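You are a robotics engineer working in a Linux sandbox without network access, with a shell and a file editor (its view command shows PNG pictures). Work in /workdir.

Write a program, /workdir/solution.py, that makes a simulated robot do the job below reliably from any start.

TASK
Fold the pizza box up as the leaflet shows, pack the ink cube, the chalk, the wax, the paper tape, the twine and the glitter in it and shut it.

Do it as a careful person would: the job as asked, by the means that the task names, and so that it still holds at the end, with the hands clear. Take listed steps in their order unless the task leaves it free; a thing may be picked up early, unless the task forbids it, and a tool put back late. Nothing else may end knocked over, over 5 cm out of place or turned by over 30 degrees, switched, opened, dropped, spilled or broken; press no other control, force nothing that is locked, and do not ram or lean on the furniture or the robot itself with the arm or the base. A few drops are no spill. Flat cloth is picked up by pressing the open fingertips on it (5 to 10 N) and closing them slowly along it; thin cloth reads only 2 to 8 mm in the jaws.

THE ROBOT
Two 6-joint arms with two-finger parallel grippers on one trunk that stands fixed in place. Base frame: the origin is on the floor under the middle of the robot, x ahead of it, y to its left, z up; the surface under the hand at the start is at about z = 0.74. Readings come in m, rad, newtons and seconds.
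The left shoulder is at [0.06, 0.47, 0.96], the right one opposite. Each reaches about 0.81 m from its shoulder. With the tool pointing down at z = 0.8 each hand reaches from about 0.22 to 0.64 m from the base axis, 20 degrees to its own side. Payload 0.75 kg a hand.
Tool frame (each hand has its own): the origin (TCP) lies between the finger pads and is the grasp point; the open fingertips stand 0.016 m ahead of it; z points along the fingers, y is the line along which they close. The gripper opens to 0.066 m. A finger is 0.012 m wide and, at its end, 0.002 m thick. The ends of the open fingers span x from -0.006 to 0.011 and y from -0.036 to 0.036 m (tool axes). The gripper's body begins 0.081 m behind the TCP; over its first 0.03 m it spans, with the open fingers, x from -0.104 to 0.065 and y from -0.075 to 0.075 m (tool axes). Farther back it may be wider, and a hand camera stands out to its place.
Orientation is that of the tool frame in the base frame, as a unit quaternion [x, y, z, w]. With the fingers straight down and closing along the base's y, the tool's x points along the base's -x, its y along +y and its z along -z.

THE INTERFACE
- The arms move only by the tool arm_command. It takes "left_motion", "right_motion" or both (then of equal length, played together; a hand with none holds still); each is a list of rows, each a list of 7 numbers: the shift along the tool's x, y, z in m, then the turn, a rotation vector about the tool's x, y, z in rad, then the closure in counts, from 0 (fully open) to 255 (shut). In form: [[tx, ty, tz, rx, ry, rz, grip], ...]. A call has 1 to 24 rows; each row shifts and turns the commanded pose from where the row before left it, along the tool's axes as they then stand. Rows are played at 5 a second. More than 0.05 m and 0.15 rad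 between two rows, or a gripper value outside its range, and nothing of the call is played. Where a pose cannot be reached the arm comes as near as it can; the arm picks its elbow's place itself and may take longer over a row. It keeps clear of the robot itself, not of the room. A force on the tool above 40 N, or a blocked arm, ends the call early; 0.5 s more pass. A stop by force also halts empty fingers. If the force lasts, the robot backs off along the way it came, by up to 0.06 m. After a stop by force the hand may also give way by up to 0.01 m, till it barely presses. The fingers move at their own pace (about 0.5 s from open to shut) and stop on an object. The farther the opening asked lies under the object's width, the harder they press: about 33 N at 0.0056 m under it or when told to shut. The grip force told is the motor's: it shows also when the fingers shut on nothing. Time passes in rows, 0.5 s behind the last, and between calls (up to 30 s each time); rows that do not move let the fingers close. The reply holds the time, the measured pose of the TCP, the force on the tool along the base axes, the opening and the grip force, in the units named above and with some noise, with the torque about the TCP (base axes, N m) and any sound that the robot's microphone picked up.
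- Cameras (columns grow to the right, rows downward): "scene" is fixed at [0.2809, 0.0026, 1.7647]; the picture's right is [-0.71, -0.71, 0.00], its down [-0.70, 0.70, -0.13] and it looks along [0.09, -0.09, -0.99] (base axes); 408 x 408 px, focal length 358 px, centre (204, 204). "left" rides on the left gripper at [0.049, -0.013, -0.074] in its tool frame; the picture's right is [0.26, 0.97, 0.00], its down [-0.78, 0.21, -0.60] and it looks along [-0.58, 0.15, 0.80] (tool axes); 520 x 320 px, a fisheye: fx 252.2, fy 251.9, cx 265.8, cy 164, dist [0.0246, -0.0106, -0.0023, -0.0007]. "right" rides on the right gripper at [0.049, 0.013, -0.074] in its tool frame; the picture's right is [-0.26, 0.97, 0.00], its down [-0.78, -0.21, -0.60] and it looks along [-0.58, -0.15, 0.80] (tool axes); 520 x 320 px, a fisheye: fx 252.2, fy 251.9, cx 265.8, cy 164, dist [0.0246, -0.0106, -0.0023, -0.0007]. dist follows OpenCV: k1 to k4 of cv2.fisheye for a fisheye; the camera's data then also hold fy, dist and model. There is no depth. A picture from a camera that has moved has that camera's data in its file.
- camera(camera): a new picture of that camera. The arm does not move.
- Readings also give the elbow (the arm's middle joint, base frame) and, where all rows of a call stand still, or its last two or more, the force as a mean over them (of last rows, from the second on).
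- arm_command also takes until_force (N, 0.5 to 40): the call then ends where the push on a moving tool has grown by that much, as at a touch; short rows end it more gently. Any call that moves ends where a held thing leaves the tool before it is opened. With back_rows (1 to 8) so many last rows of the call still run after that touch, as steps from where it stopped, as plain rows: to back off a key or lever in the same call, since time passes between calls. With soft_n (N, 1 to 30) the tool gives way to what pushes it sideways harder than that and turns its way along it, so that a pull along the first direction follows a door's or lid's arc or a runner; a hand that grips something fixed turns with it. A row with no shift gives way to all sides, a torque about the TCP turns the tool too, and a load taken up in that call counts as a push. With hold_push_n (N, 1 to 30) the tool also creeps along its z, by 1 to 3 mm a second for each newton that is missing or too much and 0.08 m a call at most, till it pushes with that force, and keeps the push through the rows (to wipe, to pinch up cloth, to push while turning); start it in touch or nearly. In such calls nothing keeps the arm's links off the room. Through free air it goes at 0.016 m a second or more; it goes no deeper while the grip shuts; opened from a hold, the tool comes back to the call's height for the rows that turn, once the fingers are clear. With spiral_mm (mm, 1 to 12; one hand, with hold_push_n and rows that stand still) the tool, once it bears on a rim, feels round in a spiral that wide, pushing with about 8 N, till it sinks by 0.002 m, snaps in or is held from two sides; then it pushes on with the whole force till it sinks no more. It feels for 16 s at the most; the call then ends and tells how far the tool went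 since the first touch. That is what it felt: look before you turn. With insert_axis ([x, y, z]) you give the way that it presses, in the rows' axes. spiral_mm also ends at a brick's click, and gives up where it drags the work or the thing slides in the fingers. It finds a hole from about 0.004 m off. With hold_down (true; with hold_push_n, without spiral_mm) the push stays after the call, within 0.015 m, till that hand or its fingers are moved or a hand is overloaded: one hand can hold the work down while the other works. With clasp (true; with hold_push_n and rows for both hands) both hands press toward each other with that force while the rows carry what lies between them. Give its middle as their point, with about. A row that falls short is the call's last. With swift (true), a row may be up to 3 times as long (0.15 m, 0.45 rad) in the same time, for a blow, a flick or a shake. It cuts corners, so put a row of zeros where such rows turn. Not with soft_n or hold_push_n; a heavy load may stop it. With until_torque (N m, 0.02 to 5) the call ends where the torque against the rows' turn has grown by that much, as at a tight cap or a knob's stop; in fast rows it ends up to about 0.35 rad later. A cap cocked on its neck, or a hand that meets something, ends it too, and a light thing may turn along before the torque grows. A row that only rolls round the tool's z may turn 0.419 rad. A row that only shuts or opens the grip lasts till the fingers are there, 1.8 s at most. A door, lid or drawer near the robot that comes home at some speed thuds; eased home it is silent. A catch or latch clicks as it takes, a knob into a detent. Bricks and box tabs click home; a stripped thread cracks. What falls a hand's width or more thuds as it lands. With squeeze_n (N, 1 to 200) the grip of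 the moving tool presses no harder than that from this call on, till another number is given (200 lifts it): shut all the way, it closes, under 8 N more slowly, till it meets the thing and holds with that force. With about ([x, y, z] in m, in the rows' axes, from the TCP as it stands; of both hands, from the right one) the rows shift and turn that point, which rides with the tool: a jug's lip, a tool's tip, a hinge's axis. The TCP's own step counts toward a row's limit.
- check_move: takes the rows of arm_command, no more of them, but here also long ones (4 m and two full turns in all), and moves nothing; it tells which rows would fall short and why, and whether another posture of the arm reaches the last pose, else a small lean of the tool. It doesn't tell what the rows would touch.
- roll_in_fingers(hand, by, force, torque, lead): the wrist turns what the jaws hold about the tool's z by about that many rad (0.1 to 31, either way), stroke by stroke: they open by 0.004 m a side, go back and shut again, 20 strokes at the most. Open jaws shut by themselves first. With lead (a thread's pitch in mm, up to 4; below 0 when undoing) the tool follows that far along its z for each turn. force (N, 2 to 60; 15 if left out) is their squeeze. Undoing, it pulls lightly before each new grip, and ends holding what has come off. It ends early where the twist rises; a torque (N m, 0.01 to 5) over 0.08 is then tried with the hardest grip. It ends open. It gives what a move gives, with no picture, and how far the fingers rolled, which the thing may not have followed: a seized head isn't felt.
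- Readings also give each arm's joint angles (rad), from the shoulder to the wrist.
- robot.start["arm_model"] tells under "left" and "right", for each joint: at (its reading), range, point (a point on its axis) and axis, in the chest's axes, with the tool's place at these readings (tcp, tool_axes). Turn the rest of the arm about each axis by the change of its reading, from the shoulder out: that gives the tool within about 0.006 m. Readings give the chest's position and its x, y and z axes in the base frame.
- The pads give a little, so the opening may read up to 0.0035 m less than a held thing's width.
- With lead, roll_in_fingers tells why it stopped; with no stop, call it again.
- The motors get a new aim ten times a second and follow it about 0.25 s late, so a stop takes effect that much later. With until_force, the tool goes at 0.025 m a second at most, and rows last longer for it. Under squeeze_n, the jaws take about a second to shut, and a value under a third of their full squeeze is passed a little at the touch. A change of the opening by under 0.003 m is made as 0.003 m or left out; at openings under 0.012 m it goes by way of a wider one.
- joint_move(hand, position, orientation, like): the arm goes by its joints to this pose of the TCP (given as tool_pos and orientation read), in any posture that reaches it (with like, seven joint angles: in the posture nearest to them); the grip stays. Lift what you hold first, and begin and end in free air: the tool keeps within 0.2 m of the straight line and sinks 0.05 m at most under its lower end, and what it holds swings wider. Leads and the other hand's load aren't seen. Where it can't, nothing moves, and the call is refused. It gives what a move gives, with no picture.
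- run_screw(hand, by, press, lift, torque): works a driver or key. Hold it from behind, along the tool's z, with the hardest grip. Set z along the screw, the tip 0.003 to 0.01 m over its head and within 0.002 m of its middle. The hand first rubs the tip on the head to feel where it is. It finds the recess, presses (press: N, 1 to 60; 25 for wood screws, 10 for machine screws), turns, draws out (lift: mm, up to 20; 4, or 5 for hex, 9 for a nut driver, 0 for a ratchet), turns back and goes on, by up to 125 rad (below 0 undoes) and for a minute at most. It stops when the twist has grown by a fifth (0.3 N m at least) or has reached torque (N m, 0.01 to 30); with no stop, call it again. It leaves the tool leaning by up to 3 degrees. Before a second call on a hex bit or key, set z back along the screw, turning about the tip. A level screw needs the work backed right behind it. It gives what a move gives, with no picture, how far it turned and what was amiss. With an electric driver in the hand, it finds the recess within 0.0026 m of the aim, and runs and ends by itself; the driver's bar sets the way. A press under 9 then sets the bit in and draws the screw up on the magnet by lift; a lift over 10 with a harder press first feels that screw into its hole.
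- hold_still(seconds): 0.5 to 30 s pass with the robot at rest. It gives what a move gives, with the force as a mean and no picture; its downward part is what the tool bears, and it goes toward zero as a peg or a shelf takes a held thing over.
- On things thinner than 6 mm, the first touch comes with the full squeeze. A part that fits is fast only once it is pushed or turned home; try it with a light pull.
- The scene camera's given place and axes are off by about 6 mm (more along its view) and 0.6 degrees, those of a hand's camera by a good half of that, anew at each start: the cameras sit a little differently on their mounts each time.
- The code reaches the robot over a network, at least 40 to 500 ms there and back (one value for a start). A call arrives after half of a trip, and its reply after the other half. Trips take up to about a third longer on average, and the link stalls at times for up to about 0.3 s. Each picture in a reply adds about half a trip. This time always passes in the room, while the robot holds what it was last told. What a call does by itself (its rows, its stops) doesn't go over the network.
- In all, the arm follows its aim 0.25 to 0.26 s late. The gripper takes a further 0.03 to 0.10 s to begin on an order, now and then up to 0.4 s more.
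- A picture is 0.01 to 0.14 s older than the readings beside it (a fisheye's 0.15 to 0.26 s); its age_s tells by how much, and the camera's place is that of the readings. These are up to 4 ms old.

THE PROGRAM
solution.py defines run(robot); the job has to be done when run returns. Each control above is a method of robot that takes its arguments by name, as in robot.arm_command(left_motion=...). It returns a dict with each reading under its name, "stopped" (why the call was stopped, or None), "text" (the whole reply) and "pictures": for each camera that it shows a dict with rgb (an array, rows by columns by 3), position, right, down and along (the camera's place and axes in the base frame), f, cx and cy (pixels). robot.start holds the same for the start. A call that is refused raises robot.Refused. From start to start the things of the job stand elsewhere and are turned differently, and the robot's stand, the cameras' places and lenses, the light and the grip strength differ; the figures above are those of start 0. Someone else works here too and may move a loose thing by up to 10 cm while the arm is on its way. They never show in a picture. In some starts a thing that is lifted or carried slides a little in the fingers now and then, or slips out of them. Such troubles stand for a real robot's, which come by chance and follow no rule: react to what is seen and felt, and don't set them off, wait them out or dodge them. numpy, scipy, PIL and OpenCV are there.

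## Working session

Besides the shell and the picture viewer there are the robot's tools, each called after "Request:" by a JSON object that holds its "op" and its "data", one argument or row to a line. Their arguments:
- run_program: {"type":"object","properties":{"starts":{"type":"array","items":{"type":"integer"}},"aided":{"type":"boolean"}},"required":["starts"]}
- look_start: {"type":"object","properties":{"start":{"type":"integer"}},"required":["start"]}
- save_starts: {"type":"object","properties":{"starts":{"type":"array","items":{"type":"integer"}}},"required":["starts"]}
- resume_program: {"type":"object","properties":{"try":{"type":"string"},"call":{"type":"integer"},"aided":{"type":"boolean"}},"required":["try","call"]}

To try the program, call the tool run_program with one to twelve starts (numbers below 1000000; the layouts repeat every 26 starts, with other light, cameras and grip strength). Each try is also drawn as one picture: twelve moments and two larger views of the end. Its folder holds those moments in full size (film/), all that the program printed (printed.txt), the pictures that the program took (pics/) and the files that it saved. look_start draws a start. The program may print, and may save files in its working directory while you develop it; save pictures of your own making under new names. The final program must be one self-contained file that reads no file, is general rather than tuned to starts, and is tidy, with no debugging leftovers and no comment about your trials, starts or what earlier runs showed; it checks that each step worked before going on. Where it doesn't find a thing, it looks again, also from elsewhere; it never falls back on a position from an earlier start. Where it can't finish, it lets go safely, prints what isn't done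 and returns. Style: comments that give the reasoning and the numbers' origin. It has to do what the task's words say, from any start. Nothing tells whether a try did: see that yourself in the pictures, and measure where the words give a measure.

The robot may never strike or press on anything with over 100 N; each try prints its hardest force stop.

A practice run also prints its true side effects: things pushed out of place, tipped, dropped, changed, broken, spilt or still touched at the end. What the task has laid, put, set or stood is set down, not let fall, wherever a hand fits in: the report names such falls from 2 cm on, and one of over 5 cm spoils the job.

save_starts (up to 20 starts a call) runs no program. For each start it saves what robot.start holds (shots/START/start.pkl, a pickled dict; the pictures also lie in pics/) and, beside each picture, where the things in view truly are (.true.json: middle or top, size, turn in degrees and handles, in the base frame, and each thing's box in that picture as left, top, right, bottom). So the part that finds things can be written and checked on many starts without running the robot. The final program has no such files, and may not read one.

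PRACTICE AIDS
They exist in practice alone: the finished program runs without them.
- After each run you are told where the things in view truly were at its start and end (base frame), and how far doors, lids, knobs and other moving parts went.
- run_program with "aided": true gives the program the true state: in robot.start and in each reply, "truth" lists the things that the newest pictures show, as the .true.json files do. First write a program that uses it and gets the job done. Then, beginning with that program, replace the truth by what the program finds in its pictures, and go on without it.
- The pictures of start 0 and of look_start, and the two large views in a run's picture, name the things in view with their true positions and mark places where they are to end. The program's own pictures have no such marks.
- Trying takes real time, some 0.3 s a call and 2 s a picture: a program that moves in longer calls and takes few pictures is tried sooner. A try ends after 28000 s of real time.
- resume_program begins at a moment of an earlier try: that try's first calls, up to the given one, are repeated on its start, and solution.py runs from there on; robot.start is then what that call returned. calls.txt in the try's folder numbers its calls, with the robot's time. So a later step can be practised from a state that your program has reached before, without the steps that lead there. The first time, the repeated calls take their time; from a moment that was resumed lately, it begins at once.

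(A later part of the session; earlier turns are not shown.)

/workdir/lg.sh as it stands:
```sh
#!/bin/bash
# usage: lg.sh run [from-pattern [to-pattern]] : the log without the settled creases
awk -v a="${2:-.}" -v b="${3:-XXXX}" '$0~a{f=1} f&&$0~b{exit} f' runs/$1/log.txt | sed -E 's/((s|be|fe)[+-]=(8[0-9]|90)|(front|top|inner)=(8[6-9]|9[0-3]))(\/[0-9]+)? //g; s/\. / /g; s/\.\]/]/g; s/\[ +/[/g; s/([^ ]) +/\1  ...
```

Request:
{"op": "run_program", "data": {
  "starts": [0,1,2,3,5,7,12,15,19,23],
  "aided": true
}}

```text
start 0: the program ran to its end; ended at 1409 s after 591 calls; force stops 0; side effects: none; picture: runs/086_start0/film.png
truly, at the start (base frame, m): pizza box middle [0.36, -0.014, 0.741], turned -94.0 degrees; ink cube middle [0.562, 0.249, 0.757], turned 103.0 degrees; pizza box inside top [0.361, -0.014, 0.743], turned -94.0 degrees; chalk middle [0.491, 0.226, 0.757], turned 108.0 degrees; wax middle [0.42, 0.203, 0.757], turned 113.0 degrees; paper tape middle [0.436, -0.245, 0.757], turned 116.0 degrees; twine middle [0.372, -0.283, 0.757], turned 121.0 degrees; glitter middle [0.307, -0.321, 0.757], turned 126.0 degrees; pizza box right side middle [0.353, -0.12, 0.741], turned to 0.0 degrees (shut 90.0, open 0.0); pizza box right back ear middle [0.441, -0.125, 0.741], turned to 0.0 degrees (shut 90.0, open 0.0); second narrow board middle [0.372, -0.283, 0.744], turned 121.0 degrees; pizza box right front ear middle [0.263, -0.114, 0.741], turned to 0.0 degrees (shut 90.0, open 0.0); pizza box right lid wing middle [0.528, -0.121, 0.741], turned to 0.0 degrees (shut 90.0, open 0.0); pizza box back wall middle [0.448, -0.02, 0.741], turned to -0.0 degrees (shut 90.0, open 0.0); pizza box left side middle [0.366, 0.092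, 0.741], turned to 0.0 degrees (shut 90.0, open 0.0); pizza box left front ear middle [0.277, 0.097, 0.741], turned to 0.0 degrees (shut 90.0, open 0.0)
truly, at the end (base frame, m): pizza box middle [0.324, -0.012, 0.741], turned -90.0 degrees; ink cube middle [0.3, 0.042, 0.752], turned 90.0 degrees; pizza box inside top [0.326, -0.012, 0.743], turned -90.0 degrees; wax middle [0.3, -0.009, 0.752], turned 91.0 degrees; paper tape middle [0.31, -0.062, 0.752], turned 114.0 degrees; twine middle [0.361, -0.016, 0.752], turned 120.0 degrees; glitter middle [0.359, -0.058, 0.752], turned 143.0 degrees; second narrow board middle [0.372, -0.283, 0.744], turned 121.0 degrees; first narrow board middle [0.491, 0.226, 0.744], turned 108.0 degrees
truly, parts that move: pizza box right side turns from 90 (shut) to 0 (open) degrees: 0 at the start, 0 to 156.2 on the way, 89.8 at the end; pizza box right back ear turns from 90 (shut) to 0 (open) degrees: 0 at the start, -63.8 to 150.6 on the way, 89.3 at the end; pizza box right front ear turns from 90 (shut) to 0 (open) degrees: 0 at the start, -63.9 to 153.1 on the way, 89.5 at the end; pizza box right lid wing turns from 90 (shut) to 0 (open) degrees: 0 at the start, 0 to 169.2 on the way, 89.2 at the end; pizza box back wall turns from 90 (shut) to 0 (open) degrees: -0 at the start, -0.3 to 90.6 on the way, 87 at the end; pizza box left side turns from 90 (shut) to 0 (open) degrees: 0 at the start, 0 to 149.3 on the way, 89.5 at the end; pizza box left front ear turns from 90 (shut) to 0 (open) degrees: 0 at the start, -39.6 to 150.8 on the way, 89.5 at the end; pizza box front wall turns from 90 (shut) to 0 (open) degrees: -0 at the start, -0 to 92 on the way, 89.2 at the end
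fold the lid's flap up: its edge slipped off the finger
The box is folded, packed and shut.

start 1: the program ran to its end; ended at 1023 s after 397 calls; force stops 0; side effects: none; picture: runs/086_start1/film.png
truly, at the start (base frame, m): pizza box middle [0.375, 0.051, 0.741], turned -72.0 degrees; ink cube middle [0.593, 0.293, 0.757], turned 79.0 degrees; pizza box inside top [0.377, 0.051, 0.743], turned -72.0 degrees; chalk middle [0.518, 0.301, 0.757], turned 84.0 degrees; wax middle [0.443, 0.309, 0.757], turned 89.0 degrees; paper tape middle [0.57, -0.145, 0.757], turned 166.0 degrees; twine middle [0.558, -0.219, 0.757], turned 171.0 degrees; glitter middle [0.546, -0.293, 0.757], turned 176.0 degrees; pizza box right front ear middle [0.324, -0.078, 0.741], turned to 0.0 degrees (shut 90.0, open 0.0); pizza box left side middle [0.342, 0.152, 0.741], turned to 0.0 degrees (shut 90.0, open 0.0); pizza box left back ear middle [0.426, 0.179, 0.741], turned to 0.0 degrees (shut 90.0, open 0.0); pizza box right side middle [0.409, -0.05, 0.741], turned to 0.0 degrees (shut 90.0, open 0.0); pizza box left front ear middle [0.257, 0.123, 0.741], turned to 0.0 degrees (shut 90.0, open 0.0); pizza box front wall middle [0.291, 0.023, 0.741], turned to -0.0 degrees (shut 90.0, open 0.0); pizza box left lid wing middle [0.511, 0.198, 0.741], turned to 0.0 degrees (shut 90.0, open 0.0); pizza box wall top middle [0.269, 0.016, 0.741], turned to -0.0 degrees (shut 90.0, open 0.0)
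truly, at the end (base frame, m): pizza box middle [0.462, -0.006, 0.742], turned -47.0 degrees; ink cube middle [0.593, 0.293, 0.757], turned 79.0 degrees; pizza box inside top [0.463, -0.005, 0.743], turned -47.0 degrees; chalk middle [0.518, 0.301, 0.757], turned 84.0 degrees; wax middle [0.443, 0.309, 0.757], turned 89.0 degrees; paper tape middle [0.57, -0.145, 0.757], turned 166.0 degrees; twine middle [0.558, -0.219, 0.757], turned 171.0 degrees; glitter middle [0.546, -0.293, 0.757], turned 176.0 degrees; first narrow board middle [0.518, 0.301, 0.744], turned 84.0 degrees
truly, parts that move: pizza box right front ear turns from 90 (shut) to 0 (open) degrees: 0 at the start, -32.2 to 152.5 on the way, 86.1 at the end; pizza box left side turns from 90 (shut) to 0 (open) degrees: 0 at the start, 0 to 148.1 on the way, 84.7 at the end; pizza box left back ear turns from 90 (shut) to 0 (open) degrees: 0 at the start, -34.5 to 151.6 on the way, 86.3 at the end; pizza box right side turns from 90 (shut) to 0 (open) degrees: 0 at the start, 0 to 147.6 on the way, 85.5 at the end; pizza box left front ear turns from 90 (shut) to 0 (open) degrees: 0 at the start, -34.5 to 150.7 on the way, 85.9 at the end; pizza box front wall turns from 90 (shut) to 0 (open) degrees: -0 at the start, -0.1 to 12.4 on the way, 0.1 at the end; pizza box left lid wing turns from 90 (shut) to 0 (open) degrees: 0 at the start, 0 to 0 on the way, 0 at the end; pizza box wall top turns from 90 (shut) to 0 (open) degrees: -0 at the start, -0 to 39 on the way, 16.2 at the end
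fold the right side up: its edge slipped off the finger
fold the right side up: the side- is not to be made out
fold the right side up: the side- is not to be made out
raise the front wall: its edge slipped off the finger
raise the front wall: its edge slipped off the finger
raise the front wall: its edge slipped off the finger
raise the front wall: its edge slipped off the finger
raise the front wall: its edge slipped off the finger
Not done: raise the front wall; roll the front wall over and lock it; fold the left wing up; fold the right wing up; fold the lid's flap up; raise the back wall; make room for the lid; pack the ink cube; pack the chalk; pack the wax; pack the paper tape; pack the twine; pack the glitter; see that all is in the box; shut the lid

start 2: the program ran to its end; ended at 1509 s after 624 calls; force stops 0; side effects: none; picture: runs/086_start2/film.png
truly, at the start (base frame, m): pizza box middle [0.355, 0.036, 0.741], turned -97.0 degrees; ink cube middle [0.404, 0.263, 0.757], turned -72.0 degrees; pizza box inside top [0.356, 0.036, 0.743], turned -97.0 degrees; chalk middle [0.473, 0.292, 0.757], turned -67.0 degrees; wax middle [0.542, 0.321, 0.757], turned -62.0 degrees; paper tape middle [0.369, -0.174, 0.757], turned -164.0 degrees; twine middle [0.396, -0.244, 0.757], turned -159.0 degrees; glitter middle [0.424, -0.314, 0.757], turned -154.0 degrees; pizza box left side middle [0.368, 0.141, 0.741], turned to 0.0 degrees (shut 90.0, open 0.0); pizza box right side middle [0.341, -0.07, 0.741], turned to 0.0 degrees (shut 90.0, open 0.0); pizza box left back ear middle [0.455, 0.13, 0.741], turned to 0.0 degrees (shut 90.0, open 0.0); pizza box right front ear middle [0.252, -0.058, 0.741], turned to 0.0 degrees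 (shut 90.0, open 0.0); pizza box left front ear middle [0.279, 0.152, 0.741], turned to 0.0 degrees (shut 90.0, open 0.0); pizza box right back ear middle [0.429, -0.08, 0.741], turned to 0.0 degrees (shut 90.0, open 0.0); second narrow board middle [0.396, -0.244, 0.744], turned -159.0 degrees; first narrow board middle [0.473, 0.292, 0.744], turned -67.0 degrees
truly, at the end (base frame, m): pizza box middle [0.334, -0.008, 0.741], turned -93.0 degrees; ink cube middle [0.316, 0.041, 0.752], turned -93.0 degrees; pizza box inside top [0.336, -0.008, 0.743], turned -93.0 degrees; wax middle [0.312, -0.006, 0.752], turned -92.0 degrees; paper tape middle [0.309, -0.055, 0.752], turned -167.0 degrees; twine middle [0.366, -0.06, 0.752], turned -146.0 degrees; glitter middle [0.367, -0.012, 0.752], turned -156.0 degrees; second narrow board middle [0.396, -0.244, 0.744], turned -159.0 degrees; first narrow board middle [0.473, 0.292, 0.744], turned -67.0 degrees
truly, parts that move: pizza box left side turns from 90 (shut) to 0 (open) degrees: 0 at the start, 0 to 149.8 on the way, 90.2 at the end; pizza box right side turns from 90 (shut) to 0 (open) degrees: 0 at the start, 0 to 150.3 on the way, 89.7 at the end; pizza box left back ear turns from 90 (shut) to 0 (open) degrees: 0 at the start, -41.2 to 150.2 on the way, 89.3 at the end; pizza box right front ear turns from 90 (shut) to 0 (open) degrees: 0 at the start, -43.2 to 150.8 on the way, 89.5 at the end; pizza box left front ear turns from 90 (shut) to 0 (open) degrees: 0 at the start, -41.2 to 150 on the way, 89.5 at the end; pizza box right back ear turns from 90 (shut) to 0 (open) degrees: 0 at the start, -43.2 to 152 on the way, 89.3 at the end; pizza box front wall turns from 90 (shut) to 0 (open) degrees: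 -0 at the start, -0.1 to 90.9 on the way, 89.2 at the end; pizza box back wall turns from 90 (shut) to 0 (open) degrees: -0 at the start, -0.3 to 90.6 on the way, 86.9 at the end
fold the left wing up: its edge slipped off the finger
The box is folded, packed and shut.

start 3: the program ran to its end; ended at 1662 s after 759 calls; force stops 1, the hardest at 40 N; side effects: none; picture: runs/086_start3/film.png
truly, at the start (base frame, m): pizza box middle [0.345, -0.082, 0.741], turned -96.0 degrees; ink cube middle [0.398, 0.275, 0.757], turned -148.0 degrees; pizza box inside top [0.347, -0.082, 0.743], turned -96.0 degrees; chalk middle [0.444, 0.215, 0.757], turned -143.0 degrees; wax middle [0.49, 0.155, 0.757], turned -138.0 degrees; paper tape middle [0.49, -0.285, 0.757], turned 105.0 degrees; twine middle [0.42, -0.311, 0.757], turned 110.0 degrees; glitter middle [0.349, -0.337, 0.757], turned 115.0 degrees; second narrow board middle [0.42, -0.311, 0.744], turned 110.0 degrees; pizza box right lid wing middle [0.509, -0.195, 0.741], turned to 0.0 degrees (shut 90.0, open 0.0); pizza box right back ear middle [0.422, -0.196, 0.741], turned to 0.0 degrees (shut 90.0, open 0.0); pizza box right side middle [0.334, -0.187, 0.741], turned to 0.0 degrees (shut 90.0, open 0.0); pizza box left front ear middle [0.266, 0.033, 0.741], turned to 0.0 degrees (shut 90.0, open 0.0); pizza box lid middle [0.516, -0.099, 0.741], turned to 0.0 degrees (shut 90.0, open 0.0); pizza box back wall middle [0.433, -0.091, 0.741], turned to -0.0 degrees (shut 90.0, open 0.0); pizza box left side middle [0.356, 0.024, 0.741], turned to 0.0 degrees (shut 90.0, open 0.0)
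truly, at the end (base frame, m): pizza box middle [0.304, -0.003, 0.742], turned -110.0 degrees; ink cube middle [0.293, 0.054, 0.753], turned -141.0 degrees; pizza box inside top [0.305, -0.004, 0.743], turned -110.0 degrees; chalk middle [0.329, 0.031, 0.752], turned 166.0 degrees; wax middle [0.264, 0.004, 0.752], turned -102.0 degrees; paper tape middle [0.262, -0.034, 0.752], turned 98.0 degrees; twine middle [0.313, -0.059, 0.753], turned 109.0 degrees; glitter middle [0.338, -0.018, 0.76], turned 134.0 degrees; second narrow board middle [0.419, -0.312, 0.744], turned 110.0 degrees; first narrow board middle [0.444, 0.215, 0.744], turned -143.0 degrees; pizza box right lid wing middle [0.44, -0.14, 0.756], turned to 89.4 degrees (shut 90.0, open 0.0)
truly, parts that move: pizza box right lid wing turns from 90 (shut) to 0 (open) degrees: 0 at the start, 0 to 169.5 on the way, 89.4 at the end; pizza box right back ear turns from 90 (shut) to 0 (open) degrees: 0 at the start, -29.9 to 150.4 on the way, 84.6 at the end; pizza box right side turns from 90 (shut) to 0 (open) degrees: 0 at the start, 0 to 147.1 on the way, 89 at the end; pizza box left front ear turns from 90 (shut) to 0 (open) degrees: 0 at the start, -37.6 to 151.4 on the way, 89.5 at the end; pizza box lid turns from 90 (shut) to 0 (open) degrees: 0 at the start, -7.6 to 3.5 on the way, 0.2 at the end; pizza box back wall turns from 90 (shut) to 0 (open) degrees: -0 at the start, -23 to 68.1 on the way, -0.1 at the end; pizza box left side turns from 90 (shut) to 0 (open) degrees: 0 at the start, 0 to 148.8 on the way, 89.6 at the end; pizza box lid flap turns from 90 (shut) to 0 (open) degrees: 0 at the start, 0 to 107 on the way, 58.4 at the end
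fold the left wing up: stopped in row 2 (left hand): the force on the tool passed its limit at 40 N (the readings are from after the stop)
fold the lid's flap up: not as it should be yet
pack the wax: not as it should be yet
pack the glitter: the fingers did not get it
pack the glitter: the box is not to be seen
pack the glitter: the left hand does not make out the box
see that all is in the box: no hand can bring it into the box
see that all is in the box: no hand can bring it into the box
see that all is in the box: no hand can bring it into the box
see that all is in the box: no hand can bring it into the box
see that all is in the box: no hand can bring it into the box
Not done: see that all is in the box; shut the lid

start 5: the program ran to its end; ended at 398 s after 165 calls; force stops 0; side effects: none; picture: runs/086_start5/film.png
truly, at the start (base frame, m): pizza box middle [0.363, -0.042, 0.741], turned -59.0 degrees; ink cube middle [0.357, 0.234, 0.757], turned -58.0 degrees; pizza box inside top [0.364, -0.041, 0.743], turned -59.0 degrees; chalk middle [0.417, 0.28, 0.757], turned -53.0 degrees; wax middle [0.476, 0.325, 0.757], turned -48.0 degrees; paper tape middle [0.494, -0.257, 0.757], turned 99.0 degrees; twine middle [0.421, -0.275, 0.757], turned 104.0 degrees; glitter middle [0.349, -0.293, 0.757], turned 109.0 degrees; second narrow board middle [0.421, -0.275, 0.744], turned 104.0 degrees; pizza box right side middle [0.418, -0.133, 0.741], turned to 0.0 degrees (shut 90.0, open 0.0); pizza box right front ear middle [0.341, -0.179, 0.741], turned to 0.0 degrees (shut 90.0, open 0.0); pizza box left back ear middle [0.383, 0.094, 0.741], turned to 0.0 degrees (shut 90.0, open 0.0); pizza box left lid wing middle [0.462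, 0.131, 0.741], turned to 0.0 degrees (shut 90.0, open 0.0); pizza box right back ear middle [0.493, -0.086, 0.741], turned to 0.0 degrees (shut 90.0, open 0.0); first narrow board middle [0.417, 0.28, 0.744], turned -53.0 degrees; pizza box left side middle [0.308, 0.049, 0.741], turned to 0.0 degrees (shut 90.0, open 0.0)
truly, at the end (base frame, m): pizza box middle [0.36, -0.032, 0.741], turned -57.0 degrees; ink cube middle [0.357, 0.234, 0.757], turned -58.0 degrees; pizza box inside top [0.361, -0.031, 0.743], turned -57.0 degrees; chalk middle [0.417, 0.28, 0.757], turned -53.0 degrees; wax middle [0.476, 0.325, 0.757], turned -48.0 degrees; paper tape middle [0.494, -0.257, 0.757], turned 99.0 degrees; twine middle [0.421, -0.275, 0.757], turned 104.0 degrees; glitter middle [0.349, -0.293, 0.757], turned 109.0 degrees; second narrow board middle [0.421, -0.275, 0.744], turned 104.0 degrees; first narrow board middle [0.417, 0.28, 0.744], turned -53.0 degrees; pizza box right front ear middle [0.343, -0.17, 0.742], turned to -0.0 degrees (shut 90.0, open 0.0); yellow gift box middle [0.57, 0.768, 0.774], turned -81.0 degrees
truly, parts that move: pizza box right side turns from 90 (shut) to 0 (open) degrees: 0 at the start, 0 to 7 on the way, 1.2 at the end; pizza box right front ear turns from 90 (shut) to 0 (open) degrees: 0 at the start, 0 to 0 on the way, -0 at the end; pizza box left back ear turns from 90 (shut) to 0 (open) degrees: 0 at the start, 0 to 0.1 on the way, 0.1 at the end; pizza box left lid wing turns from 90 (shut) to 0 (open) degrees: 0 at the start, 0 to 0 on the way, 0 at the end; pizza box right back ear turns from 90 (shut) to 0 (open) degrees: 0 at the start, 0 to 0.1 on the way, 0.1 at the end; pizza box left side turns from 90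 (shut) to 0 (open) degrees: 0 at the start, 0 to 0.1 on the way, 0.1 at the end; pizza box front wall turns from 90 (shut) to 0 (open) degrees: -0 at the start, -0 to -0 on the way, 0 at the end; pizza box wall top turns from 90 (shut) to 0 (open) degrees: -0 at the start, -0 to -0 on the way, -0 at the end
fold the right side up: stopped in row 2 (right hand): the arm was blocked (hand on something outside)
fold the right side up: stopped in row 2 (right hand): the arm was blocked (hand on something outside)
fold the right side up: stopped in row 2 (right hand): the arm was blocked (hand on something outside)
fold the right side up: stopped in row 2 (right hand): the arm was blocked (hand on something outside)
fold the right side up: stopped in row 2 (right hand): the arm was blocked (hand on something outside)
Not done: fold the right side up; fold the left side up; fold the right front ear in; fold the right back ear in; fold the left front ear in; fold the left back ear in; raise the front wall; roll the front wall over and lock it; fold the right wing up; fold the left wing up; fold the lid's flap up; raise the back wall; make room for the lid; pack the ink cube; pack the chalk; pack the wax; pack the paper tape; pack the twine; pack the glitter; see that all is in the box; shut the lid

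start 7: the program ran to its end; ended at 1146 s after 514 calls; force stops 0; side effects: none; picture: runs/086_start7/film.png
truly, at the start (base frame, m): pizza box middle [0.312, -0.066, 0.741], turned -53.0 degrees; ink cube middle [0.336, 0.292, 0.757], turned 167.0 degrees; pizza box inside top [0.313, -0.065, 0.743], turned -53.0 degrees; chalk middle [0.326, 0.217, 0.757], turned 172.0 degrees; wax middle [0.316, 0.143, 0.757], turned 177.0 degrees; paper tape middle [0.32, -0.401, 0.757], turned -37.0 degrees; twine middle [0.36, -0.337, 0.757], turned -32.0 degrees; glitter middle [0.4, -0.274, 0.757], turned -27.0 degrees; pizza box right side middle [0.376, -0.151, 0.741], turned to 0.0 degrees (shut 90.0, open 0.0); pizza box right front ear middle [0.304, -0.204, 0.741], turned to 0.0 degrees (shut 90.0, open 0.0); second narrow board middle [0.36, -0.337, 0.744], turned -32.0 degrees; pizza box right back ear middle [0.446, -0.098, 0.741], turned to 0.0 degrees (shut 90.0, open 0.0); pizza box front wall middle [0.241, -0.119, 0.741], turned to -0.0 degrees (shut 90.0, open 0.0); pizza box wall top middle [0.223, -0.133, 0.741], turned to -0.0 degrees (shut 90.0, open 0.0); pizza box inner wall middle [0.205, -0.146, 0.741], turned to 0.0 degrees (shut 90.0, open 0.0); pizza box back wall middle [0.383, -0.012, 0.741], turned to -0.0 degrees (shut 90.0, open 0.0)
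truly, at the end (base frame, m): pizza box middle [0.313, -0.044, 0.742], turned -78.0 degrees; ink cube middle [0.336, 0.292, 0.757], turned 167.0 degrees; pizza box inside top [0.315, -0.043, 0.743], turned -78.0 degrees; chalk middle [0.326, 0.217, 0.757], turned 172.0 degrees; wax middle [0.316, 0.143, 0.757], turned 177.0 degrees; paper tape middle [0.32, -0.401, 0.757], turned -37.0 degrees; twine middle [0.36, -0.337, 0.757], turned -32.0 degrees; glitter middle [0.4, -0.274, 0.757], turned -27.0 degrees; second narrow board middle [0.36, -0.337, 0.744], turned -32.0 degrees; first narrow board middle [0.326, 0.217, 0.744], turned 172.0 degrees; pizza box right side middle [0.331, -0.129, 0.761], turned to 89.2 degrees (shut 90.0, open 0.0); pizza box right front ear middle [0.262, -0.119, 0.761], turned to 89.5 degrees (shut 90.0, open 0.0)
truly, parts that move: pizza box right side turns from 90 (shut) to 0 (open) degrees: 0 at the start, 0 to 146.2 on the way, 89.2 at the end; pizza box right front ear turns from 90 (shut) to 0 (open) degrees: 0 at the start, -27.9 to 150.4 on the way, 89.5 at the end; pizza box right back ear turns from 90 (shut) to 0 (open) degrees: 0 at the start, -27.9 to 151.5 on the way, 84.8 at the end; pizza box front wall turns from 90 (shut) to 0 (open) degrees: -0 at the start, -0.2 to 91.1 on the way, 89.2 at the end; pizza box wall top turns from 90 (shut) to 0 (open) degrees: -0 at the start, -0 to 98.2 on the way, 91.3 at the end; pizza box inner wall turns from 90 (shut) to 0 (open) degrees: 0 at the start, -0.1 to 114.7 on the way, 87.4 at the end; pizza box back wall turns from 90 (shut) to 0 (open) degrees: -0 at the start, -0.6 to 0.3 on the way, -0 at the end; pizza box left back ear turns from 90 (shut) to 0 (open) degrees: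 0 at the start, -32.6 to 150.8 on the way, 84.9 at the end
fold the left side up: its edge slipped off the finger
raise the front wall: its edge slipped off the finger
raise the front wall: its edge slipped off the finger
fold the right wing up: stopped in row 2 (right hand): the arm was blocked
fold the right wing up: stopped in row 2 (right hand): the arm was blocked
fold the right wing up: stopped in row 2 (right hand): the arm was blocked
fold the right wing up: stopped in row 2 (right hand): the arm was blocked
fold the right wing up: stopped in row 2 (right hand): the arm was blocked
Not done: fold the right wing up; fold the left wing up; fold the lid's flap up; raise the back wall; make room for the lid; pack the ink cube; pack the chalk; pack the wax; pack the paper tape; pack the twine; pack the glitter; see that all is in the box; shut the lid

start 12: the program ran to its end; ended at 937 s after 381 calls; force stops 0; side effects: none; picture: runs/086_start12/film.png
truly, at the start (base frame, m): pizza box middle [0.36, 0.059, 0.741], turned -97.0 degrees; ink cube middle [0.402, 0.259, 0.757], turned 39.0 degrees; pizza box inside top [0.362, 0.059, 0.743], turned -97.0 degrees; chalk middle [0.351, 0.313, 0.757], turned 44.0 degrees; wax middle [0.299, 0.367, 0.757], turned 49.0 degrees; paper tape middle [0.5, -0.153, 0.757], turned -177.0 degrees; twine middle [0.51, -0.227, 0.757], turned -172.0 degrees; glitter middle [0.52, -0.301, 0.757], turned -167.0 degrees; pizza box right side middle [0.348, -0.047, 0.741], turned to 0.0 degrees (shut 90.0, open 0.0); pizza box right front ear middle [0.258, -0.036, 0.741], turned to 0.0 degrees (shut 90.0, open 0.0); pizza box right back ear middle [0.435, -0.057, 0.741], turned to 0.0 degrees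 (shut 90.0, open 0.0); pizza box left side middle [0.373, 0.164, 0.741], turned to 0.0 degrees (shut 90.0, open 0.0); pizza box left front ear middle [0.284, 0.175, 0.741], turned to 0.0 degrees (shut 90.0, open 0.0); first narrow board middle [0.351, 0.313, 0.744], turned 44.0 degrees; pizza box left back ear middle [0.46, 0.153, 0.741], turned to 0.0 degrees (shut 90.0, open 0.0); pizza box front wall middle [0.272, 0.069, 0.741], turned to -0.0 degrees (shut 90.0, open 0.0)
truly, at the end (base frame, m): pizza box middle [0.375, -0.001, 0.741], turned -50.0 degrees; ink cube middle [0.402, 0.259, 0.757], turned 39.0 degrees; pizza box inside top [0.376, 0.0, 0.743], turned -50.0 degrees; chalk middle [0.351, 0.313, 0.757], turned 44.0 degrees; wax middle [0.299, 0.367, 0.757], turned 49.0 degrees; paper tape middle [0.5, -0.153, 0.757], turned -177.0 degrees; twine middle [0.51, -0.227, 0.757], turned -172.0 degrees; glitter middle [0.52, -0.301, 0.757], turned -167.0 degrees; first narrow board middle [0.351, 0.313, 0.744], turned 44.0 degrees; second narrow board middle [0.51, -0.227, 0.744], turned -172.0 degrees; pizza box left lid wing middle [0.445, 0.186, 0.742], turned to 0.0 degrees (shut 90.0, open 0.0)
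truly, parts that move: pizza box right side turns from 90 (shut) to 0 (open) degrees: 0 at the start, 0 to 146.9 on the way, 84.7 at the end; pizza box right front ear turns from 90 (shut) to 0 (open) degrees: 0 at the start, -29.5 to 151.6 on the way, 85.8 at the end; pizza box right back ear turns from 90 (shut) to 0 (open) degrees: 0 at the start, -29.4 to 150.9 on the way, 85.2 at the end; pizza box left side turns from 90 (shut) to 0 (open) degrees: 0 at the start, 0 to 148.6 on the way, 85 at the end; pizza box left front ear turns from 90 (shut) to 0 (open) degrees: 0 at the start, -36.5 to 149.6 on the way, 84.8 at the end; pizza box left back ear turns from 90 (shut) to 0 (open) degrees: 0 at the start, -36.5 to 151.4 on the way, 86.2 at the end; pizza box front wall turns from 90 (shut) to 0 (open) degrees: -0 at the start, -0.2 to 10.8 on the way, 0.1 at the end; pizza box right lid wing turns from 90 (shut) to 0 (open) degrees: 0 at the start, 0 to 0 on the way, 0 at the end
fold the right side up: its edge slipped off the finger
raise the front wall: its edge slipped off the finger
raise the front wall: its edge slipped off the finger
raise the front wall: its edge slipped off the finger
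raise the front wall: its edge slipped off the finger
raise the front wall: its edge slipped off the finger
Not done: raise the front wall; roll the front wall over and lock it; fold the right wing up; fold the left wing up; fold the lid's flap up; raise the back wall; make room for the lid; pack the ink cube; pack the chalk; pack the wax; pack the paper tape; pack the twine; pack the glitter; see that all is in the box; shut the lid

start 15: the program ran to its end; ended at 1564 s after 585 calls; force stops 0; side effects: none; picture: runs/086_start15/film.png
truly, at the start (base frame, m): pizza box middle [0.378, -0.116, 0.741], turned -109.0 degrees; ink cube middle [0.296, 0.113, 0.757], turned -100.0 degrees; pizza box inside top [0.38, -0.117, 0.743], turned -109.0 degrees; chalk middle [0.371, 0.106, 0.757], turned -95.0 degrees; wax middle [0.446, 0.099, 0.757], turned -90.0 degrees; paper tape middle [0.352, -0.314, 0.757], turned -128.0 degrees; twine middle [0.415, -0.355, 0.757], turned -123.0 degrees; glitter middle [0.478, -0.396, 0.757], turned -118.0 degrees; pizza box left front ear middle [0.328, 0.014, 0.741], turned to 0.0 degrees (shut 90.0, open 0.0); first narrow board middle [0.371, 0.106, 0.744], turned -95.0 degrees; pizza box left side middle [0.413, -0.016, 0.741], turned to 0.0 degrees (shut 90.0, open 0.0); pizza box front wall middle [0.294, -0.087, 0.741], turned to -0.0 degrees (shut 90.0, open 0.0); pizza box wall top middle [0.273, -0.079, 0.741], turned to -0.0 degrees (shut 90.0, open 0.0); second narrow board middle [0.415, -0.355, 0.744], turned -123.0 degrees; pizza box inner wall middle [0.252, -0.072, 0.741], turned to 0.0 degrees (shut 90.0, open 0.0); pizza box left back ear middle [0.496, -0.045, 0.741], turned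 to 0.0 degrees (shut 90.0, open 0.0)
truly, at the end (base frame, m): pizza box middle [0.334, -0.034, 0.741], turned -93.0 degrees; ink cube middle [0.313, 0.017, 0.752], turned -93.0 degrees; pizza box inside top [0.336, -0.034, 0.743], turned -93.0 degrees; chalk middle [0.366, 0.015, 0.752], turned -3.0 degrees; wax middle [0.31, -0.031, 0.752], turned -93.0 degrees; paper tape middle [0.363, -0.087, 0.752], turned -133.0 degrees; twine middle [0.306, -0.079, 0.752], turned -110.0 degrees; glitter middle [0.365, -0.037, 0.752], turned -120.0 degrees; second narrow board middle [0.414, -0.355, 0.744], turned -123.0 degrees; pizza box right side middle [0.33, -0.12, 0.761], turned to 89.7 degrees (shut 90.0, open 0.0); pizza box right lid wing middle [0.335, -0.116, 0.763], turned to 91.0 degrees (shut 90.0, open 0.0)
truly, parts that move: pizza box left front ear turns from 90 (shut) to 0 (open) degrees: 0 at the start, -27.9 to 151.2 on the way, 89.5 at the end; pizza box left side turns from 90 (shut) to 0 (open) degrees: 0 at the start, 0 to 146.4 on the way, 89.7 at the end; pizza box front wall turns from 90 (shut) to 0 (open) degrees: -0 at the start, -0 to 93.3 on the way, 89.2 at the end; pizza box wall top turns from 90 (shut) to 0 (open) degrees: -0 at the start, -0 to 89.4 on the way, 87.1 at the end; pizza box inner wall turns from 90 (shut) to 0 (open) degrees: 0 at the start, 0 to 119.2 on the way, 91.9 at the end; pizza box left back ear turns from 90 (shut) to 0 (open) degrees: 0 at the start, -27.9 to 150.7 on the way, 89.3 at the end; pizza box right back ear turns from 90 (shut) to 0 (open) degrees: 0 at the start, -28.3 to 151.1 on the way, 86 at the end; pizza box right lid wing turns from 90 (shut) to 0 (open) degrees: 0 at the start, 0 to 166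 on the way, 91 at the end
fold the left wing up: its edge slipped off the finger
The box is folded, packed and shut.

start 19: the program ran to its end; ended at 438 s after 191 calls; force stops 0; side effects: none; picture: runs/086_start19/film.png
truly, at the start (base frame, m): pizza box middle [0.345, -0.093, 0.741], turned -73.0 degrees; ink cube middle [0.62, 0.112, 0.757], turned 71.0 degrees; pizza box inside top [0.347, -0.092, 0.743], turned -73.0 degrees; chalk middle [0.547, 0.13, 0.757], turned 76.0 degrees; wax middle [0.475, 0.148, 0.757], turned 81.0 degrees; paper tape middle [0.477, -0.345, 0.757], turned -115.0 degrees; twine middle [0.547, -0.371, 0.757], turned -110.0 degrees; glitter middle [0.618, -0.396, 0.757], turned -105.0 degrees; pizza box right front ear middle [0.289, -0.22, 0.741], turned to 0.0 degrees (shut 90.0, open 0.0); pizza box right side middle [0.376, -0.194, 0.741], turned to 0.0 degrees (shut 90.0, open 0.0); pizza box right back ear middle [0.46, -0.169, 0.741], turned to 0.0 degrees (shut 90.0, open 0.0); pizza box front wall middle [0.26, -0.118, 0.741], turned to -0.0 degrees (shut 90.0, open 0.0); pizza box wall top middle [0.238, -0.124, 0.741], turned to -0.0 degrees (shut 90.0, open 0.0); pizza box inner wall middle [0.217, -0.131, 0.741], turned to 0.0 degrees (shut 90.0, open 0.0); pizza box back wall middle [0.431, -0.067, 0.741], turned to -0.0 degrees (shut 90.0, open 0.0); yellow gift box middle [0.62, 0.668, 0.774], turned -81.0 degrees
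truly, at the end (base frame, m): pizza box middle [0.327, -0.018, 0.742], turned -96.0 degrees; ink cube middle [0.62, 0.112, 0.757], turned 71.0 degrees; pizza box inside top [0.329, -0.019, 0.743], turned -96.0 degrees; chalk middle [0.547, 0.13, 0.757], turned 76.0 degrees; wax middle [0.475, 0.148, 0.757], turned 81.0 degrees; paper tape middle [0.477, -0.345, 0.757], turned -115.0 degrees; twine middle [0.547, -0.371, 0.757], turned -110.0 degrees; glitter middle [0.618, -0.396, 0.757], turned -105.0 degrees; pizza box right front ear middle [0.23, -0.108, 0.759], turned to -22.9 degrees (shut 90.0, open 0.0); pizza box right side middle [0.319, -0.108, 0.761], turned to 81.0 degrees (shut 90.0, open 0.0); pizza box front wall middle [0.239, -0.01, 0.742], turned to 0.2 degrees (shut 90.0, open 0.0); pizza box wall top middle [0.216, -0.008, 0.742], turned to -0.0 degrees (shut 90.0, open 0.0); pizza box inner wall middle [0.194, -0.005, 0.742], turned to -0.0 degrees (shut 90.0, open 0.0); pizza box right back ear middle [0.406, -0.119, 0.76], turned to -8.8 degrees (shut 90.0, open 0.0); pizza box left front ear middle [0.267, 0.053, 0.764], turned to 86.3 degrees (shut 90.0, open 0.0); pizza box back wall middle [0.416, -0.027, 0.742], turned to 0.0 degrees (shut 90.0, open 0.0)
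truly, parts that move: pizza box right front ear turns from 90 (shut) to 0 (open) degrees: 0 at the start, -50.5 to 1.9 on the way, -22.9 at the end; pizza box right side turns from 90 (shut) to 0 (open) degrees: 0 at the start, 0 to 144.9 on the way, 81 at the end; pizza box right back ear turns from 90 (shut) to 0 (open) degrees: 0 at the start, -24.6 to 0.2 on the way, -8.8 at the end; pizza box front wall turns from 90 (shut) to 0 (open) degrees: -0 at the start, -0 to 0.2 on the way, 0.2 at the end; pizza box wall top turns from 90 (shut) to 0 (open) degrees: -0 at the start, -0 to -0 on the way, -0 at the end; pizza box inner wall turns from 90 (shut) to 0 (open) degrees: 0 at the start, 0 to 0 on the way, -0 at the end; pizza box back wall turns from 90 (shut) to 0 (open) degrees: -0 at the start, -0.1 to 0.3 on the way, 0 at the end; pizza box left side turns from 90 (shut) to 0 (open) degrees: 0 at the start, 0 to 145.1 on the way, 82.6 at the end
fold the left side up: not as it should be yet
fold the right front ear in: the right hand cannot reach [ 0.3 -0.5  0.9]
fold the right front ear in: the right hand cannot reach [ 0.3 -0.5  0.9]
fold the right front ear in: the right hand cannot reach [ 0.3 -0.5  0.9]
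fold the right front ear in: the right hand cannot reach [ 0.3 -0.5  0.9]
fold the right front ear in: the right hand cannot reach [ 0.3 -0.5  0.9]
Not done: fold the right front ear in; fold the right back ear in; raise the front wall; roll the front wall over and lock it; fold the left wing up; fold the right wing up; fold the lid's flap up; raise the back wall; make room for the lid; pack the ink cube; pack the chalk; pack the wax; pack the paper tape; pack the twine; pack the glitter; see that all is in the box; shut the lid

start 23: the program ran to its end; ended at 1575 s after 687 calls; force stops 0; side effects: none; picture: runs/086_start23/film.png
truly, at the start (base frame, m): pizza box middle [0.365, -0.168, 0.741], turned -73.0 degrees; ink cube middle [0.388, 0.154, 0.757], turned -88.0 degrees; pizza box inside top [0.367, -0.167, 0.743], turned -73.0 degrees; chalk middle [0.463, 0.163, 0.757], turned -83.0 degrees; wax middle [0.537, 0.172, 0.757], turned -78.0 degrees; paper tape middle [0.55, -0.351, 0.757], turned 100.0 degrees; twine middle [0.478, -0.371, 0.757], turned 105.0 degrees; glitter middle [0.406, -0.39, 0.757], turned 110.0 degrees; pizza box left back ear middle [0.417, -0.04, 0.741], turned to 0.0 degrees (shut 90.0, open 0.0); first narrow board middle [0.463, 0.163, 0.744], turned -83.0 degrees; pizza box left side middle [0.333, -0.066, 0.741], turned to 0.0 degrees (shut 90.0, open 0.0); pizza box right front ear middle [0.311, -0.296, 0.741], turned to 0.0 degrees (shut 90.0, open 0.0); pizza box right side middle [0.397, -0.269, 0.741], turned to 0.0 degrees (shut 90.0, open 0.0); pizza box front wall middle [0.28, -0.194, 0.741], turned to -0.0 degrees (shut 90.0, open 0.0); pizza box left lid wing middle [0.503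, -0.023, 0.741], turned to 0.0 degrees (shut 90.0, open 0.0); pizza box wall top middle [0.259, -0.201, 0.741], turned to -0.0 degrees (shut 90.0, open 0.0)
truly, at the end (base frame, m): pizza box middle [0.327, 0.006, 0.741], turned -99.0 degrees; ink cube middle [0.311, 0.056, 0.752], turned -99.0 degrees; pizza box inside top [0.328, 0.006, 0.743], turned -99.0 degrees; chalk middle [0.363, 0.049, 0.752], turned -8.0 degrees; wax middle [0.537, 0.172, 0.757], turned -78.0 degrees; paper tape middle [0.55, -0.351, 0.757], turned 100.0 degrees; twine middle [0.478, -0.371, 0.757], turned 105.0 degrees; glitter middle [0.406, -0.39, 0.757], turned 110.0 degrees; second narrow board middle [0.478, -0.371, 0.744], turned 105.0 degrees; first narrow board middle [0.463, 0.163, 0.744], turned -83.0 degrees
truly, parts that move: pizza box left back ear turns from 90 (shut) to 0 (open) degrees: 0 at the start, -29.9 to 151.4 on the way, 85.3 at the end; pizza box left side turns from 90 (shut) to 0 (open) degrees: 0 at the start, 0 to 147.1 on the way, 88.8 at the end; pizza box right front ear turns from 90 (shut) to 0 (open) degrees: 0 at the start, -30.6 to 151.4 on the way, 89.5 at the end; pizza box right side turns from 90 (shut) to 0 (open) degrees: 0 at the start, 0 to 147.3 on the way, 88.8 at the end; pizza box front wall turns from 90 (shut) to 0 (open) degrees: -0 at the start, -0 to 92.1 on the way, 89.2 at the end; pizza box left lid wing turns from 90 (shut) to 0 (open) degrees: 0 at the start, 0 to 171.4 on the way, 97.2 at the end; pizza box wall top turns from 90 (shut) to 0 (open) degrees: -0 at the start, -0 to 97.8 on the way, 87.6 at the end; pizza box inner wall turns from 90 (shut) to 0 (open) degrees: 0 at the start, 0 to 114.1 on the way, 91.4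 at the end
fold the right wing up: not as it should be yet
fold the left wing up: its edge slipped off the finger
pack the wax: it is never where it was just seen
pack the wax: it is never where it was just seen
pack the wax: it is never where it was just seen
pack the wax: it is never where it was just seen
pack the wax: it is never where it was just seen
Not done: pack the wax; pack the paper tape; pack the twine; pack the glitter; see that all is in the box; shut the lid
```

```bash
cd /workdir; ./lg.sh 086_start5 "right side" | cut -c1-200 | head -40
```

```text
== [26] t=70 cpu=14 fold the right side up
[26] plan side- right 1.02 st=0 sw=0 flip=-1 up= end=147 [369 -45 31] [array([0., 28., 6])] 0.9s
 [28] travel l [-24 60 51] lag [-1 -2 -0] F [-3 7 5] o 0 | [5.7 -2.9 0.4]
[29] look l True 0.93 err [6.6 -2.1 0 ] 0.2s
 [30] hold l [1 27 7] lag [1 -2 1] F [-2 6 12] o 0 | [6.6 -2.1 0 ]
 [31] hold l [2 27 7] lag [0 0 -0] F [1 -2 25] o 0 | [6.6 -2.1 0 ]
 [32] travel r [3 -95 43] lag [3 2 -0] F [-9 -8 2] o 66 | [6.6 -2.1 0 ]
[34] look r True 0.97 err [6.5 -2.3 -0 ] 0.2s
 [35] catch_edge r [-0 -91 4] lag [-0 1 -0] F [16 -10 -5] o 66 l [2 27 7] lag [1 0 0] F [-1 3 31] o 0 | [6.5 -2.3 -0 ]
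 [36] lift_edge r [-0 -91 5] lag [-0 1 -0] F [12 -13 -7] o 66 l [2 28 7] lag [1 1 -0] F [-2 4 30] o 0 | [6.5 -2.3 -0 ]
 [37] lift_edge r [-0 -90 5] lag [-0 0 -0] F [12 -15 -8] o 66 l [2 28 7] lag [1 1 -0] F [-1 -1 30] o 0 | [6.5 -3.3 -1 ]
 [38] lift_edge r [-0 -90 6] lag [-0 0 0] F [18 -10 -9] o 66 l [2 28 7] lag [1 1 -0] F [-1 -2 29] o 0 | s-=3 [6.5 -3.3 -1 ]
 [39] lift_edge r [0 -90 7] lag [0 0 0] F [10 -17 -9] o 66 l [2 28 7] lag [1 2 -0] F [-4 4 30] o 0 | s-=4 [6.5 -3.3 -1 ]
 [40] lift_edge r [-0 -90 8] lag [-0 -0 1] F [10 -16 -9] o 66 l [2 28 7] lag [1 2 -0] F [-2 1 28] o 0 | s-=6 [6.5 -3.3 -1 ]
 !! call 41 arm_command stopped: stopped in row 2 (right hand): the arm was blocked (hand on something outside); the commanded pose is now the measured one
PRINT fold the right side up: stopped in row 2 (right hand): the arm was blocked (hand on something outside)
[41] WITHDRAW 
 [42] withdraw l [2 29 7] lag [-0 -0 0] F [-1 1 1] o 0 | [6.5 -4.3 -1 ]
 [43] withdraw l [-4 42 58] lag [1 2 -4] F [4 -9 -7] o 0 | [6.5 -4.3 -1 ]
 [44] withdraw l [-5 41 97] lag [1 2 -3] F [1 -1 -7] o 0 | [6.5 -4.3 -1 ]
 [45] withdraw r [-0 -90 9] lag [-1 -0 -1] F [5 3 -1] o 66 | [6.5 -4.3 -1 ]
 [46] withdraw r [1 -92 66] lag [0 0 -3] F [1 2 -7] o 66 | [6.5 -4.3 -1 ]
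 [47] withdraw r [1 -93 98] lag [0 -0 -2] F [0 1 -5] o 66 | [6.5 -4.3 -1 ]
[53] survey [369 -42 31] 0.99 [6.2 -2.4 -0.7] boards 2 leaflet [[648.0, -315.0], [692.0, 186.0]] ink c:0.81/9 chalk:0.84/10 wax:0.74/9 paper:0.87/7 twine:0.82/6 glitt:0.86/5 5.5s
 [54] travel r [-31 -113 78] lag [2 -1 1] F [-6 -6 2] o 66 | [6.2 -2.4 -0.7]
[55] look r ['side-'] True 0.89 err [6.2 -2.3 -0.7] 0.5s
[55] plan side- right 1.02 st=0 sw=0 flip=-1 up= end=147 [369 -42 31] [array([0., 28., 6])] 0.6s
 [57] travel l [22 60 51] lag [-1 -2 0] F [-6 6 4] o 0 | [6.2 -2.3 -0.7]
[58] look l True 0.78 err [6.1 -2.2 -0.7] 0.2s
 [59] hold l [-1 27 7] lag [-1 -1 1] F [-2 2 9] o 0 | [6.1 -1.2 -0.7]
 [60] hold l [-1 27 7] lag [-0 0 -0] F [-0 -4 25] o 0 | [6.1 -1.2 -0.7]
 [61] travel r [-1 -97 43] lag [-1 -0 -0] F [-8 -7 3] o 66 | [6.1 -1.2 -0.7]
[63] look r True 0.98 err [6.1 -1.2 -0.7] 0.2s
 [64] catch_edge r [-1 -91 5] lag [-1 2 -0] F [11 -13 -5] o 66 l [-1 28 7] lag [0 1 -0] F [0 0 30] o 0 | [6.1 -2.2 -0.7]
 [65] lift_edge r [-1 -90 5] lag [-1 0 -0] F [10 -14 -7] o 66 l [-1 29 7] lag [0 1 -0] F [-2 2 30] o 0 | [7.1 -2.2 -0.7]
 [66] lift_edge r [-0 -90 7] lag [-0 1 1] F [8 -18 -7] o 66 l [-1 29 7] lag [0 2 -0] F [-2 4 28] o 0 | s-=3 [7.1 -3.2 -0.7]
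 [67] lift_edge r [-0 -90 7] lag [-0 0 0] F [12 -15 -8] o 66 l [-1 29 7] lag [0 2 -0] F [1 0 29] o 0 | s-=4 [7.1 -3.2 -0.7]
 [68] lift_edge r [-0 -89 8] lag [-0 0 0] F [12 -14 -9] o 66 l [-1 29 7] lag [0 2 -0] F [-2 3 29] o 0 | s-=5 [7.1 -3.2 -0.7]
 [69] lift_edge r [0 -89 9] lag [0 0 1] F [10 -16 -9] o 66 l [-1 30 7] lag [0 2 -0] F [-3 5 30] o 0 | s-=6 [7.1 -3.2 -0.7]
 !! call 70 arm_command stopped: stopped in row 2 (right hand): the arm was blocked (hand on something outside); the commanded pose is now the measured one
```

```bash
cd /workdir && ./lg.sh 086_start12 "raise the front" | cut -c1-170 | head -48; cat lg.sh
```

```text
== [226] t=571 cpu=50 raise the front wall
 [227] let_go r [-23 -47 57] lag [-1 2 0] F [5 12 -6] o 0 | [6.4 -4.4 -0.2]
[227] slide [351 47 -7] by [30 -60 48] bow 0
 [230] travel l [0 90 77] lag [0 2 1] F [9 -9 -4] o 66 | [6.4 -4.4 -0.2]
[232] look l True 0.98 err [6.4 -4 -0.3] 0.2s
 [233] slide l [-0 91 25] lag [-0 2 -0] F [1 -2 3] o 30 | [6.4 -4 -0.3]
 [234] slide l [-1 91 24] lag [-1 2 -1] F [0 -1 3] o 2 | [6.4 -6 -0.3]
 [235] slide l [-27 4 26] lag [1 1 1] F [-6 9 3] o 2 | [-25.6 54 -48.3]
 [236] slide l [1 89 26] lag [1 0 1] F [-3 6 3] o 30 | [4.4 -6.4 -0.2]
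 [237] slide l [1 88 78] lag [1 -0 3] F [0 -1 -5] o 66 | [4.4 -6.4 -0.2]
[238] look l True 0.98 err [5.4 -4.4 -0.7] 0.2s
[238] plan front right 1.00 st=-15 sw=0 flip=1 up= end=88 [382 -11 40] [array([46., -35., 4])] 7.7s
 [239] travel l [75 -6 50] lag [3 -1 1] F [-6 5 4] o 0 | [5.4 -4.4 -0.7]
[240] look l True 0.91 err [5.1 -4 -0.6] 0.2s
 [241] hold l [45 -34 4] lag [-1 1 -1] F [-4 3 9] o 0 | [5.1 -4 -0.6]
 [242] hold l [46 -34 4] lag [0 0 0] F [5 -6 23] o 0 | [5.1 -4 -0.6]
 [244] travel r [-123 -14 45] lag [1 1 1] F [-5 -8 3] o 66 | [6.1 -4 -0.6]
[246] look r True 0.92 err [6.1 -3.9 -0.7] 0.2s
 [247] catch_edge r [-117 -15 4] lag [2 0 -2] F [-5 -1 -9] o 66 l [46 -33 3] lag [1 2 -0] F [12 1 28] o 0 | [6.1 -4.9 -0.7]
 [248] lift_edge r [-118 -15 5] lag [-0 0 -2] F [-14 -14 -1] o 66 l [46 -33 3] lag [1 2 -0] F [12 0 29] o 0 | [6.1 -4.9 -0.7]
 [249] lift_edge r [-117 -15 7] lag [0 0 -1] F [-6 -2 -9] o 66 l [46 -33 3] lag [1 1 -0] F [9 4 27] o 0 | front=3 [6.1 -4.9 -0.7]
 [250] lift_edge r [-117 -15 9] lag [-0 0 -1] F [-8 -4 -10] o 66 l [47 -33 3] lag [1 2 -0] F [13 -0 28] o 0 | front=4 [6.1 -4.9 -0.7]
 [251] lift_edge r [-116 -14 13] lag [1 1 0] F [-8 -6 -8] o 66 l [47 -33 3] lag [1 2 -0] F [1 7 29] o 0 | front=4 top=4 inner=3 [5.1 -4.9 -0.7]
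 [252] lift_edge r [-116 -14 16] lag [0 1 1] F [-12 -10 -8] o 66 l [47 -33 3] lag [1 2 -0] F [1 8 28] o 0 | front=4 top=6 inner=5 [5.1 -4.9 -0.7]
 [253] lift_edge r [-114 -14 21] lag [1 1 2] F [-11 -9 -7] o 66 l [47 -32 3] lag [1 2 -0] F [4 8 28] o 0 | front=5 top=8 inner=8 [5.1 -4.9 -0.7]
 [254] lift_edge r [-113 -14 25] lag [1 1 1] F [-11 -9 -6] o 66 l [47 -33 4] lag [2 2 -0] F [4 8 28] o 0 | front=5 top=11 inner=10 [5.1 -4.9 -0.7]
 [255] lift_edge r [-111 -14 30] lag [2 1 3] F [-11 -10 -4] o 66 l [47 -33 4] lag [2 2 -0] F [7 6 29] o 0 | front=6 top=14 inner=13 [5.1 -4.9 -0.7]
 [256] lift_edge r [-106 -14 37] lag [4 1 6] F [-8 -8 -3] o 66 l [47 -33 4] lag [2 2 -0] F [4 8 28] o 0 | front=6 top=25 inner=14 [5.1 -4.9 -0.7]
 [257] lift_edge r [-97 -14 43] lag [8 0 7] F [-7 -5 -4] o 66 l [47 -33 4] lag [1 2 0] F [10 3 27] o 0 | front=5 top=42 inner=14 [5.1 -4.9 -0.7]
 [258] lift_edge r [-97 -14 50] lag [0 1 2] F [-1 -1 -6] o 66 l [46 -33 3] lag [1 1 -0] F [-4 1 30] o 0 | top=17 [5.1 -4.9 -0.7]
 [259] lift_edge r [-123 -14 44] lag [1 1 0] F [6 10 -5] o 66 | top=17 [5.1 -4.9 -0.7]
[259] lifted 0 top=17 be-=85
PRINT raise the front wall: its edge slipped off the finger
[259] WITHDRAW 
 [260] withdraw l [46 -32 4] lag [-0 0 0] F [5 -4 -7] o 0 | top=17 [6.1 -5.9 -0.7]
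 [261] withdraw l [55 -22 59] lag [1 1 0] F [11 -9 -7] o 0 | top=17 [6.1 -5.9 -0.7]
 [262] withdraw l [55 -23 101] lag [1 -0 1] F [3 -1 -7] o 0 | top=17 [6.1 -5.9 -0.7]
 [263] withdraw r [-123 -14 44] lag [-0 0 0] F [5 7 -5] o 66 | top=17 [6.1 -5.9 -0.7]
 [264] withdraw r [-125 -12 104] lag [-0 2 0] F [0 0 -7] o 66 | top=17 [6.1 -5.9 -0.7]
 [265] withdraw r [-125 -12 105] lag [0 2 1] F [1 1 -7] o 66 | top=17 [6.1 -5.9 -0.7]
[270] survey [382 -10 40] 0.95 [6.5 -5.1 -0.7] boards 2 leaflet [[612.0, -123.0], [712.0, 348.0]] ink c:0.84/9 chalk:0.84/8 wax:0.72/8 paper:0.86/7 twine:0.84/7 glitt:0.8
[272] look r ['front', 'top', 'inner'] True 0.90 err [6.7 -4.7 -0.8] top=17/12 inner=0/2 1.2s
[272] plan front right 1.01 st=-15 sw=0 flip=1 up= end=88 [383 -10 40] [array([46., -35., 4])] 2.0s
 [275] travel l [71 -4 49] lag [-1 0 0] F [-8 6 4] o 0 | [6.7 -4.7 -0.8]
[276] look l True 0.90 err [6.4 -4.4 -0.7] 0.2s
 [277] hold l [46 -35 3] lag [-0 0 -1] F [-4 5 10] o 0 | [6.4 -4.4 -0.7]
 [278] hold l [46 -34 3] lag [0 0 -0] F [-1 -2 25] o 0 | [6.4 -4.4 -0.7]
 [280] travel r [-123 -14 45] lag [1 1 1] F [-4 -8 2] o 66 | top=17 [6.4 -4.4 -0.7]
#!/bin/bash
# usage: lg.sh run [from-pattern [to-pattern]] : the log without the settled creases
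awk -v a="${2:-.}" -v b="${3:-XXXX}" '$0~a{f=1} f&&$0~b{exit} f' runs/$1/log.txt | sed -E 's/((s|be|fe)[+-]=(8[0-9]|90)|(front|top|inner)=(8[6-9]|9[0-3]))(\/[0-9]+)? //g; s/\. / /g; s/\.\]/]/g; s/\[ +/[/g; s/([^ ]) +/\1 /g; s/^ +/ /' | cut -c1-190
```

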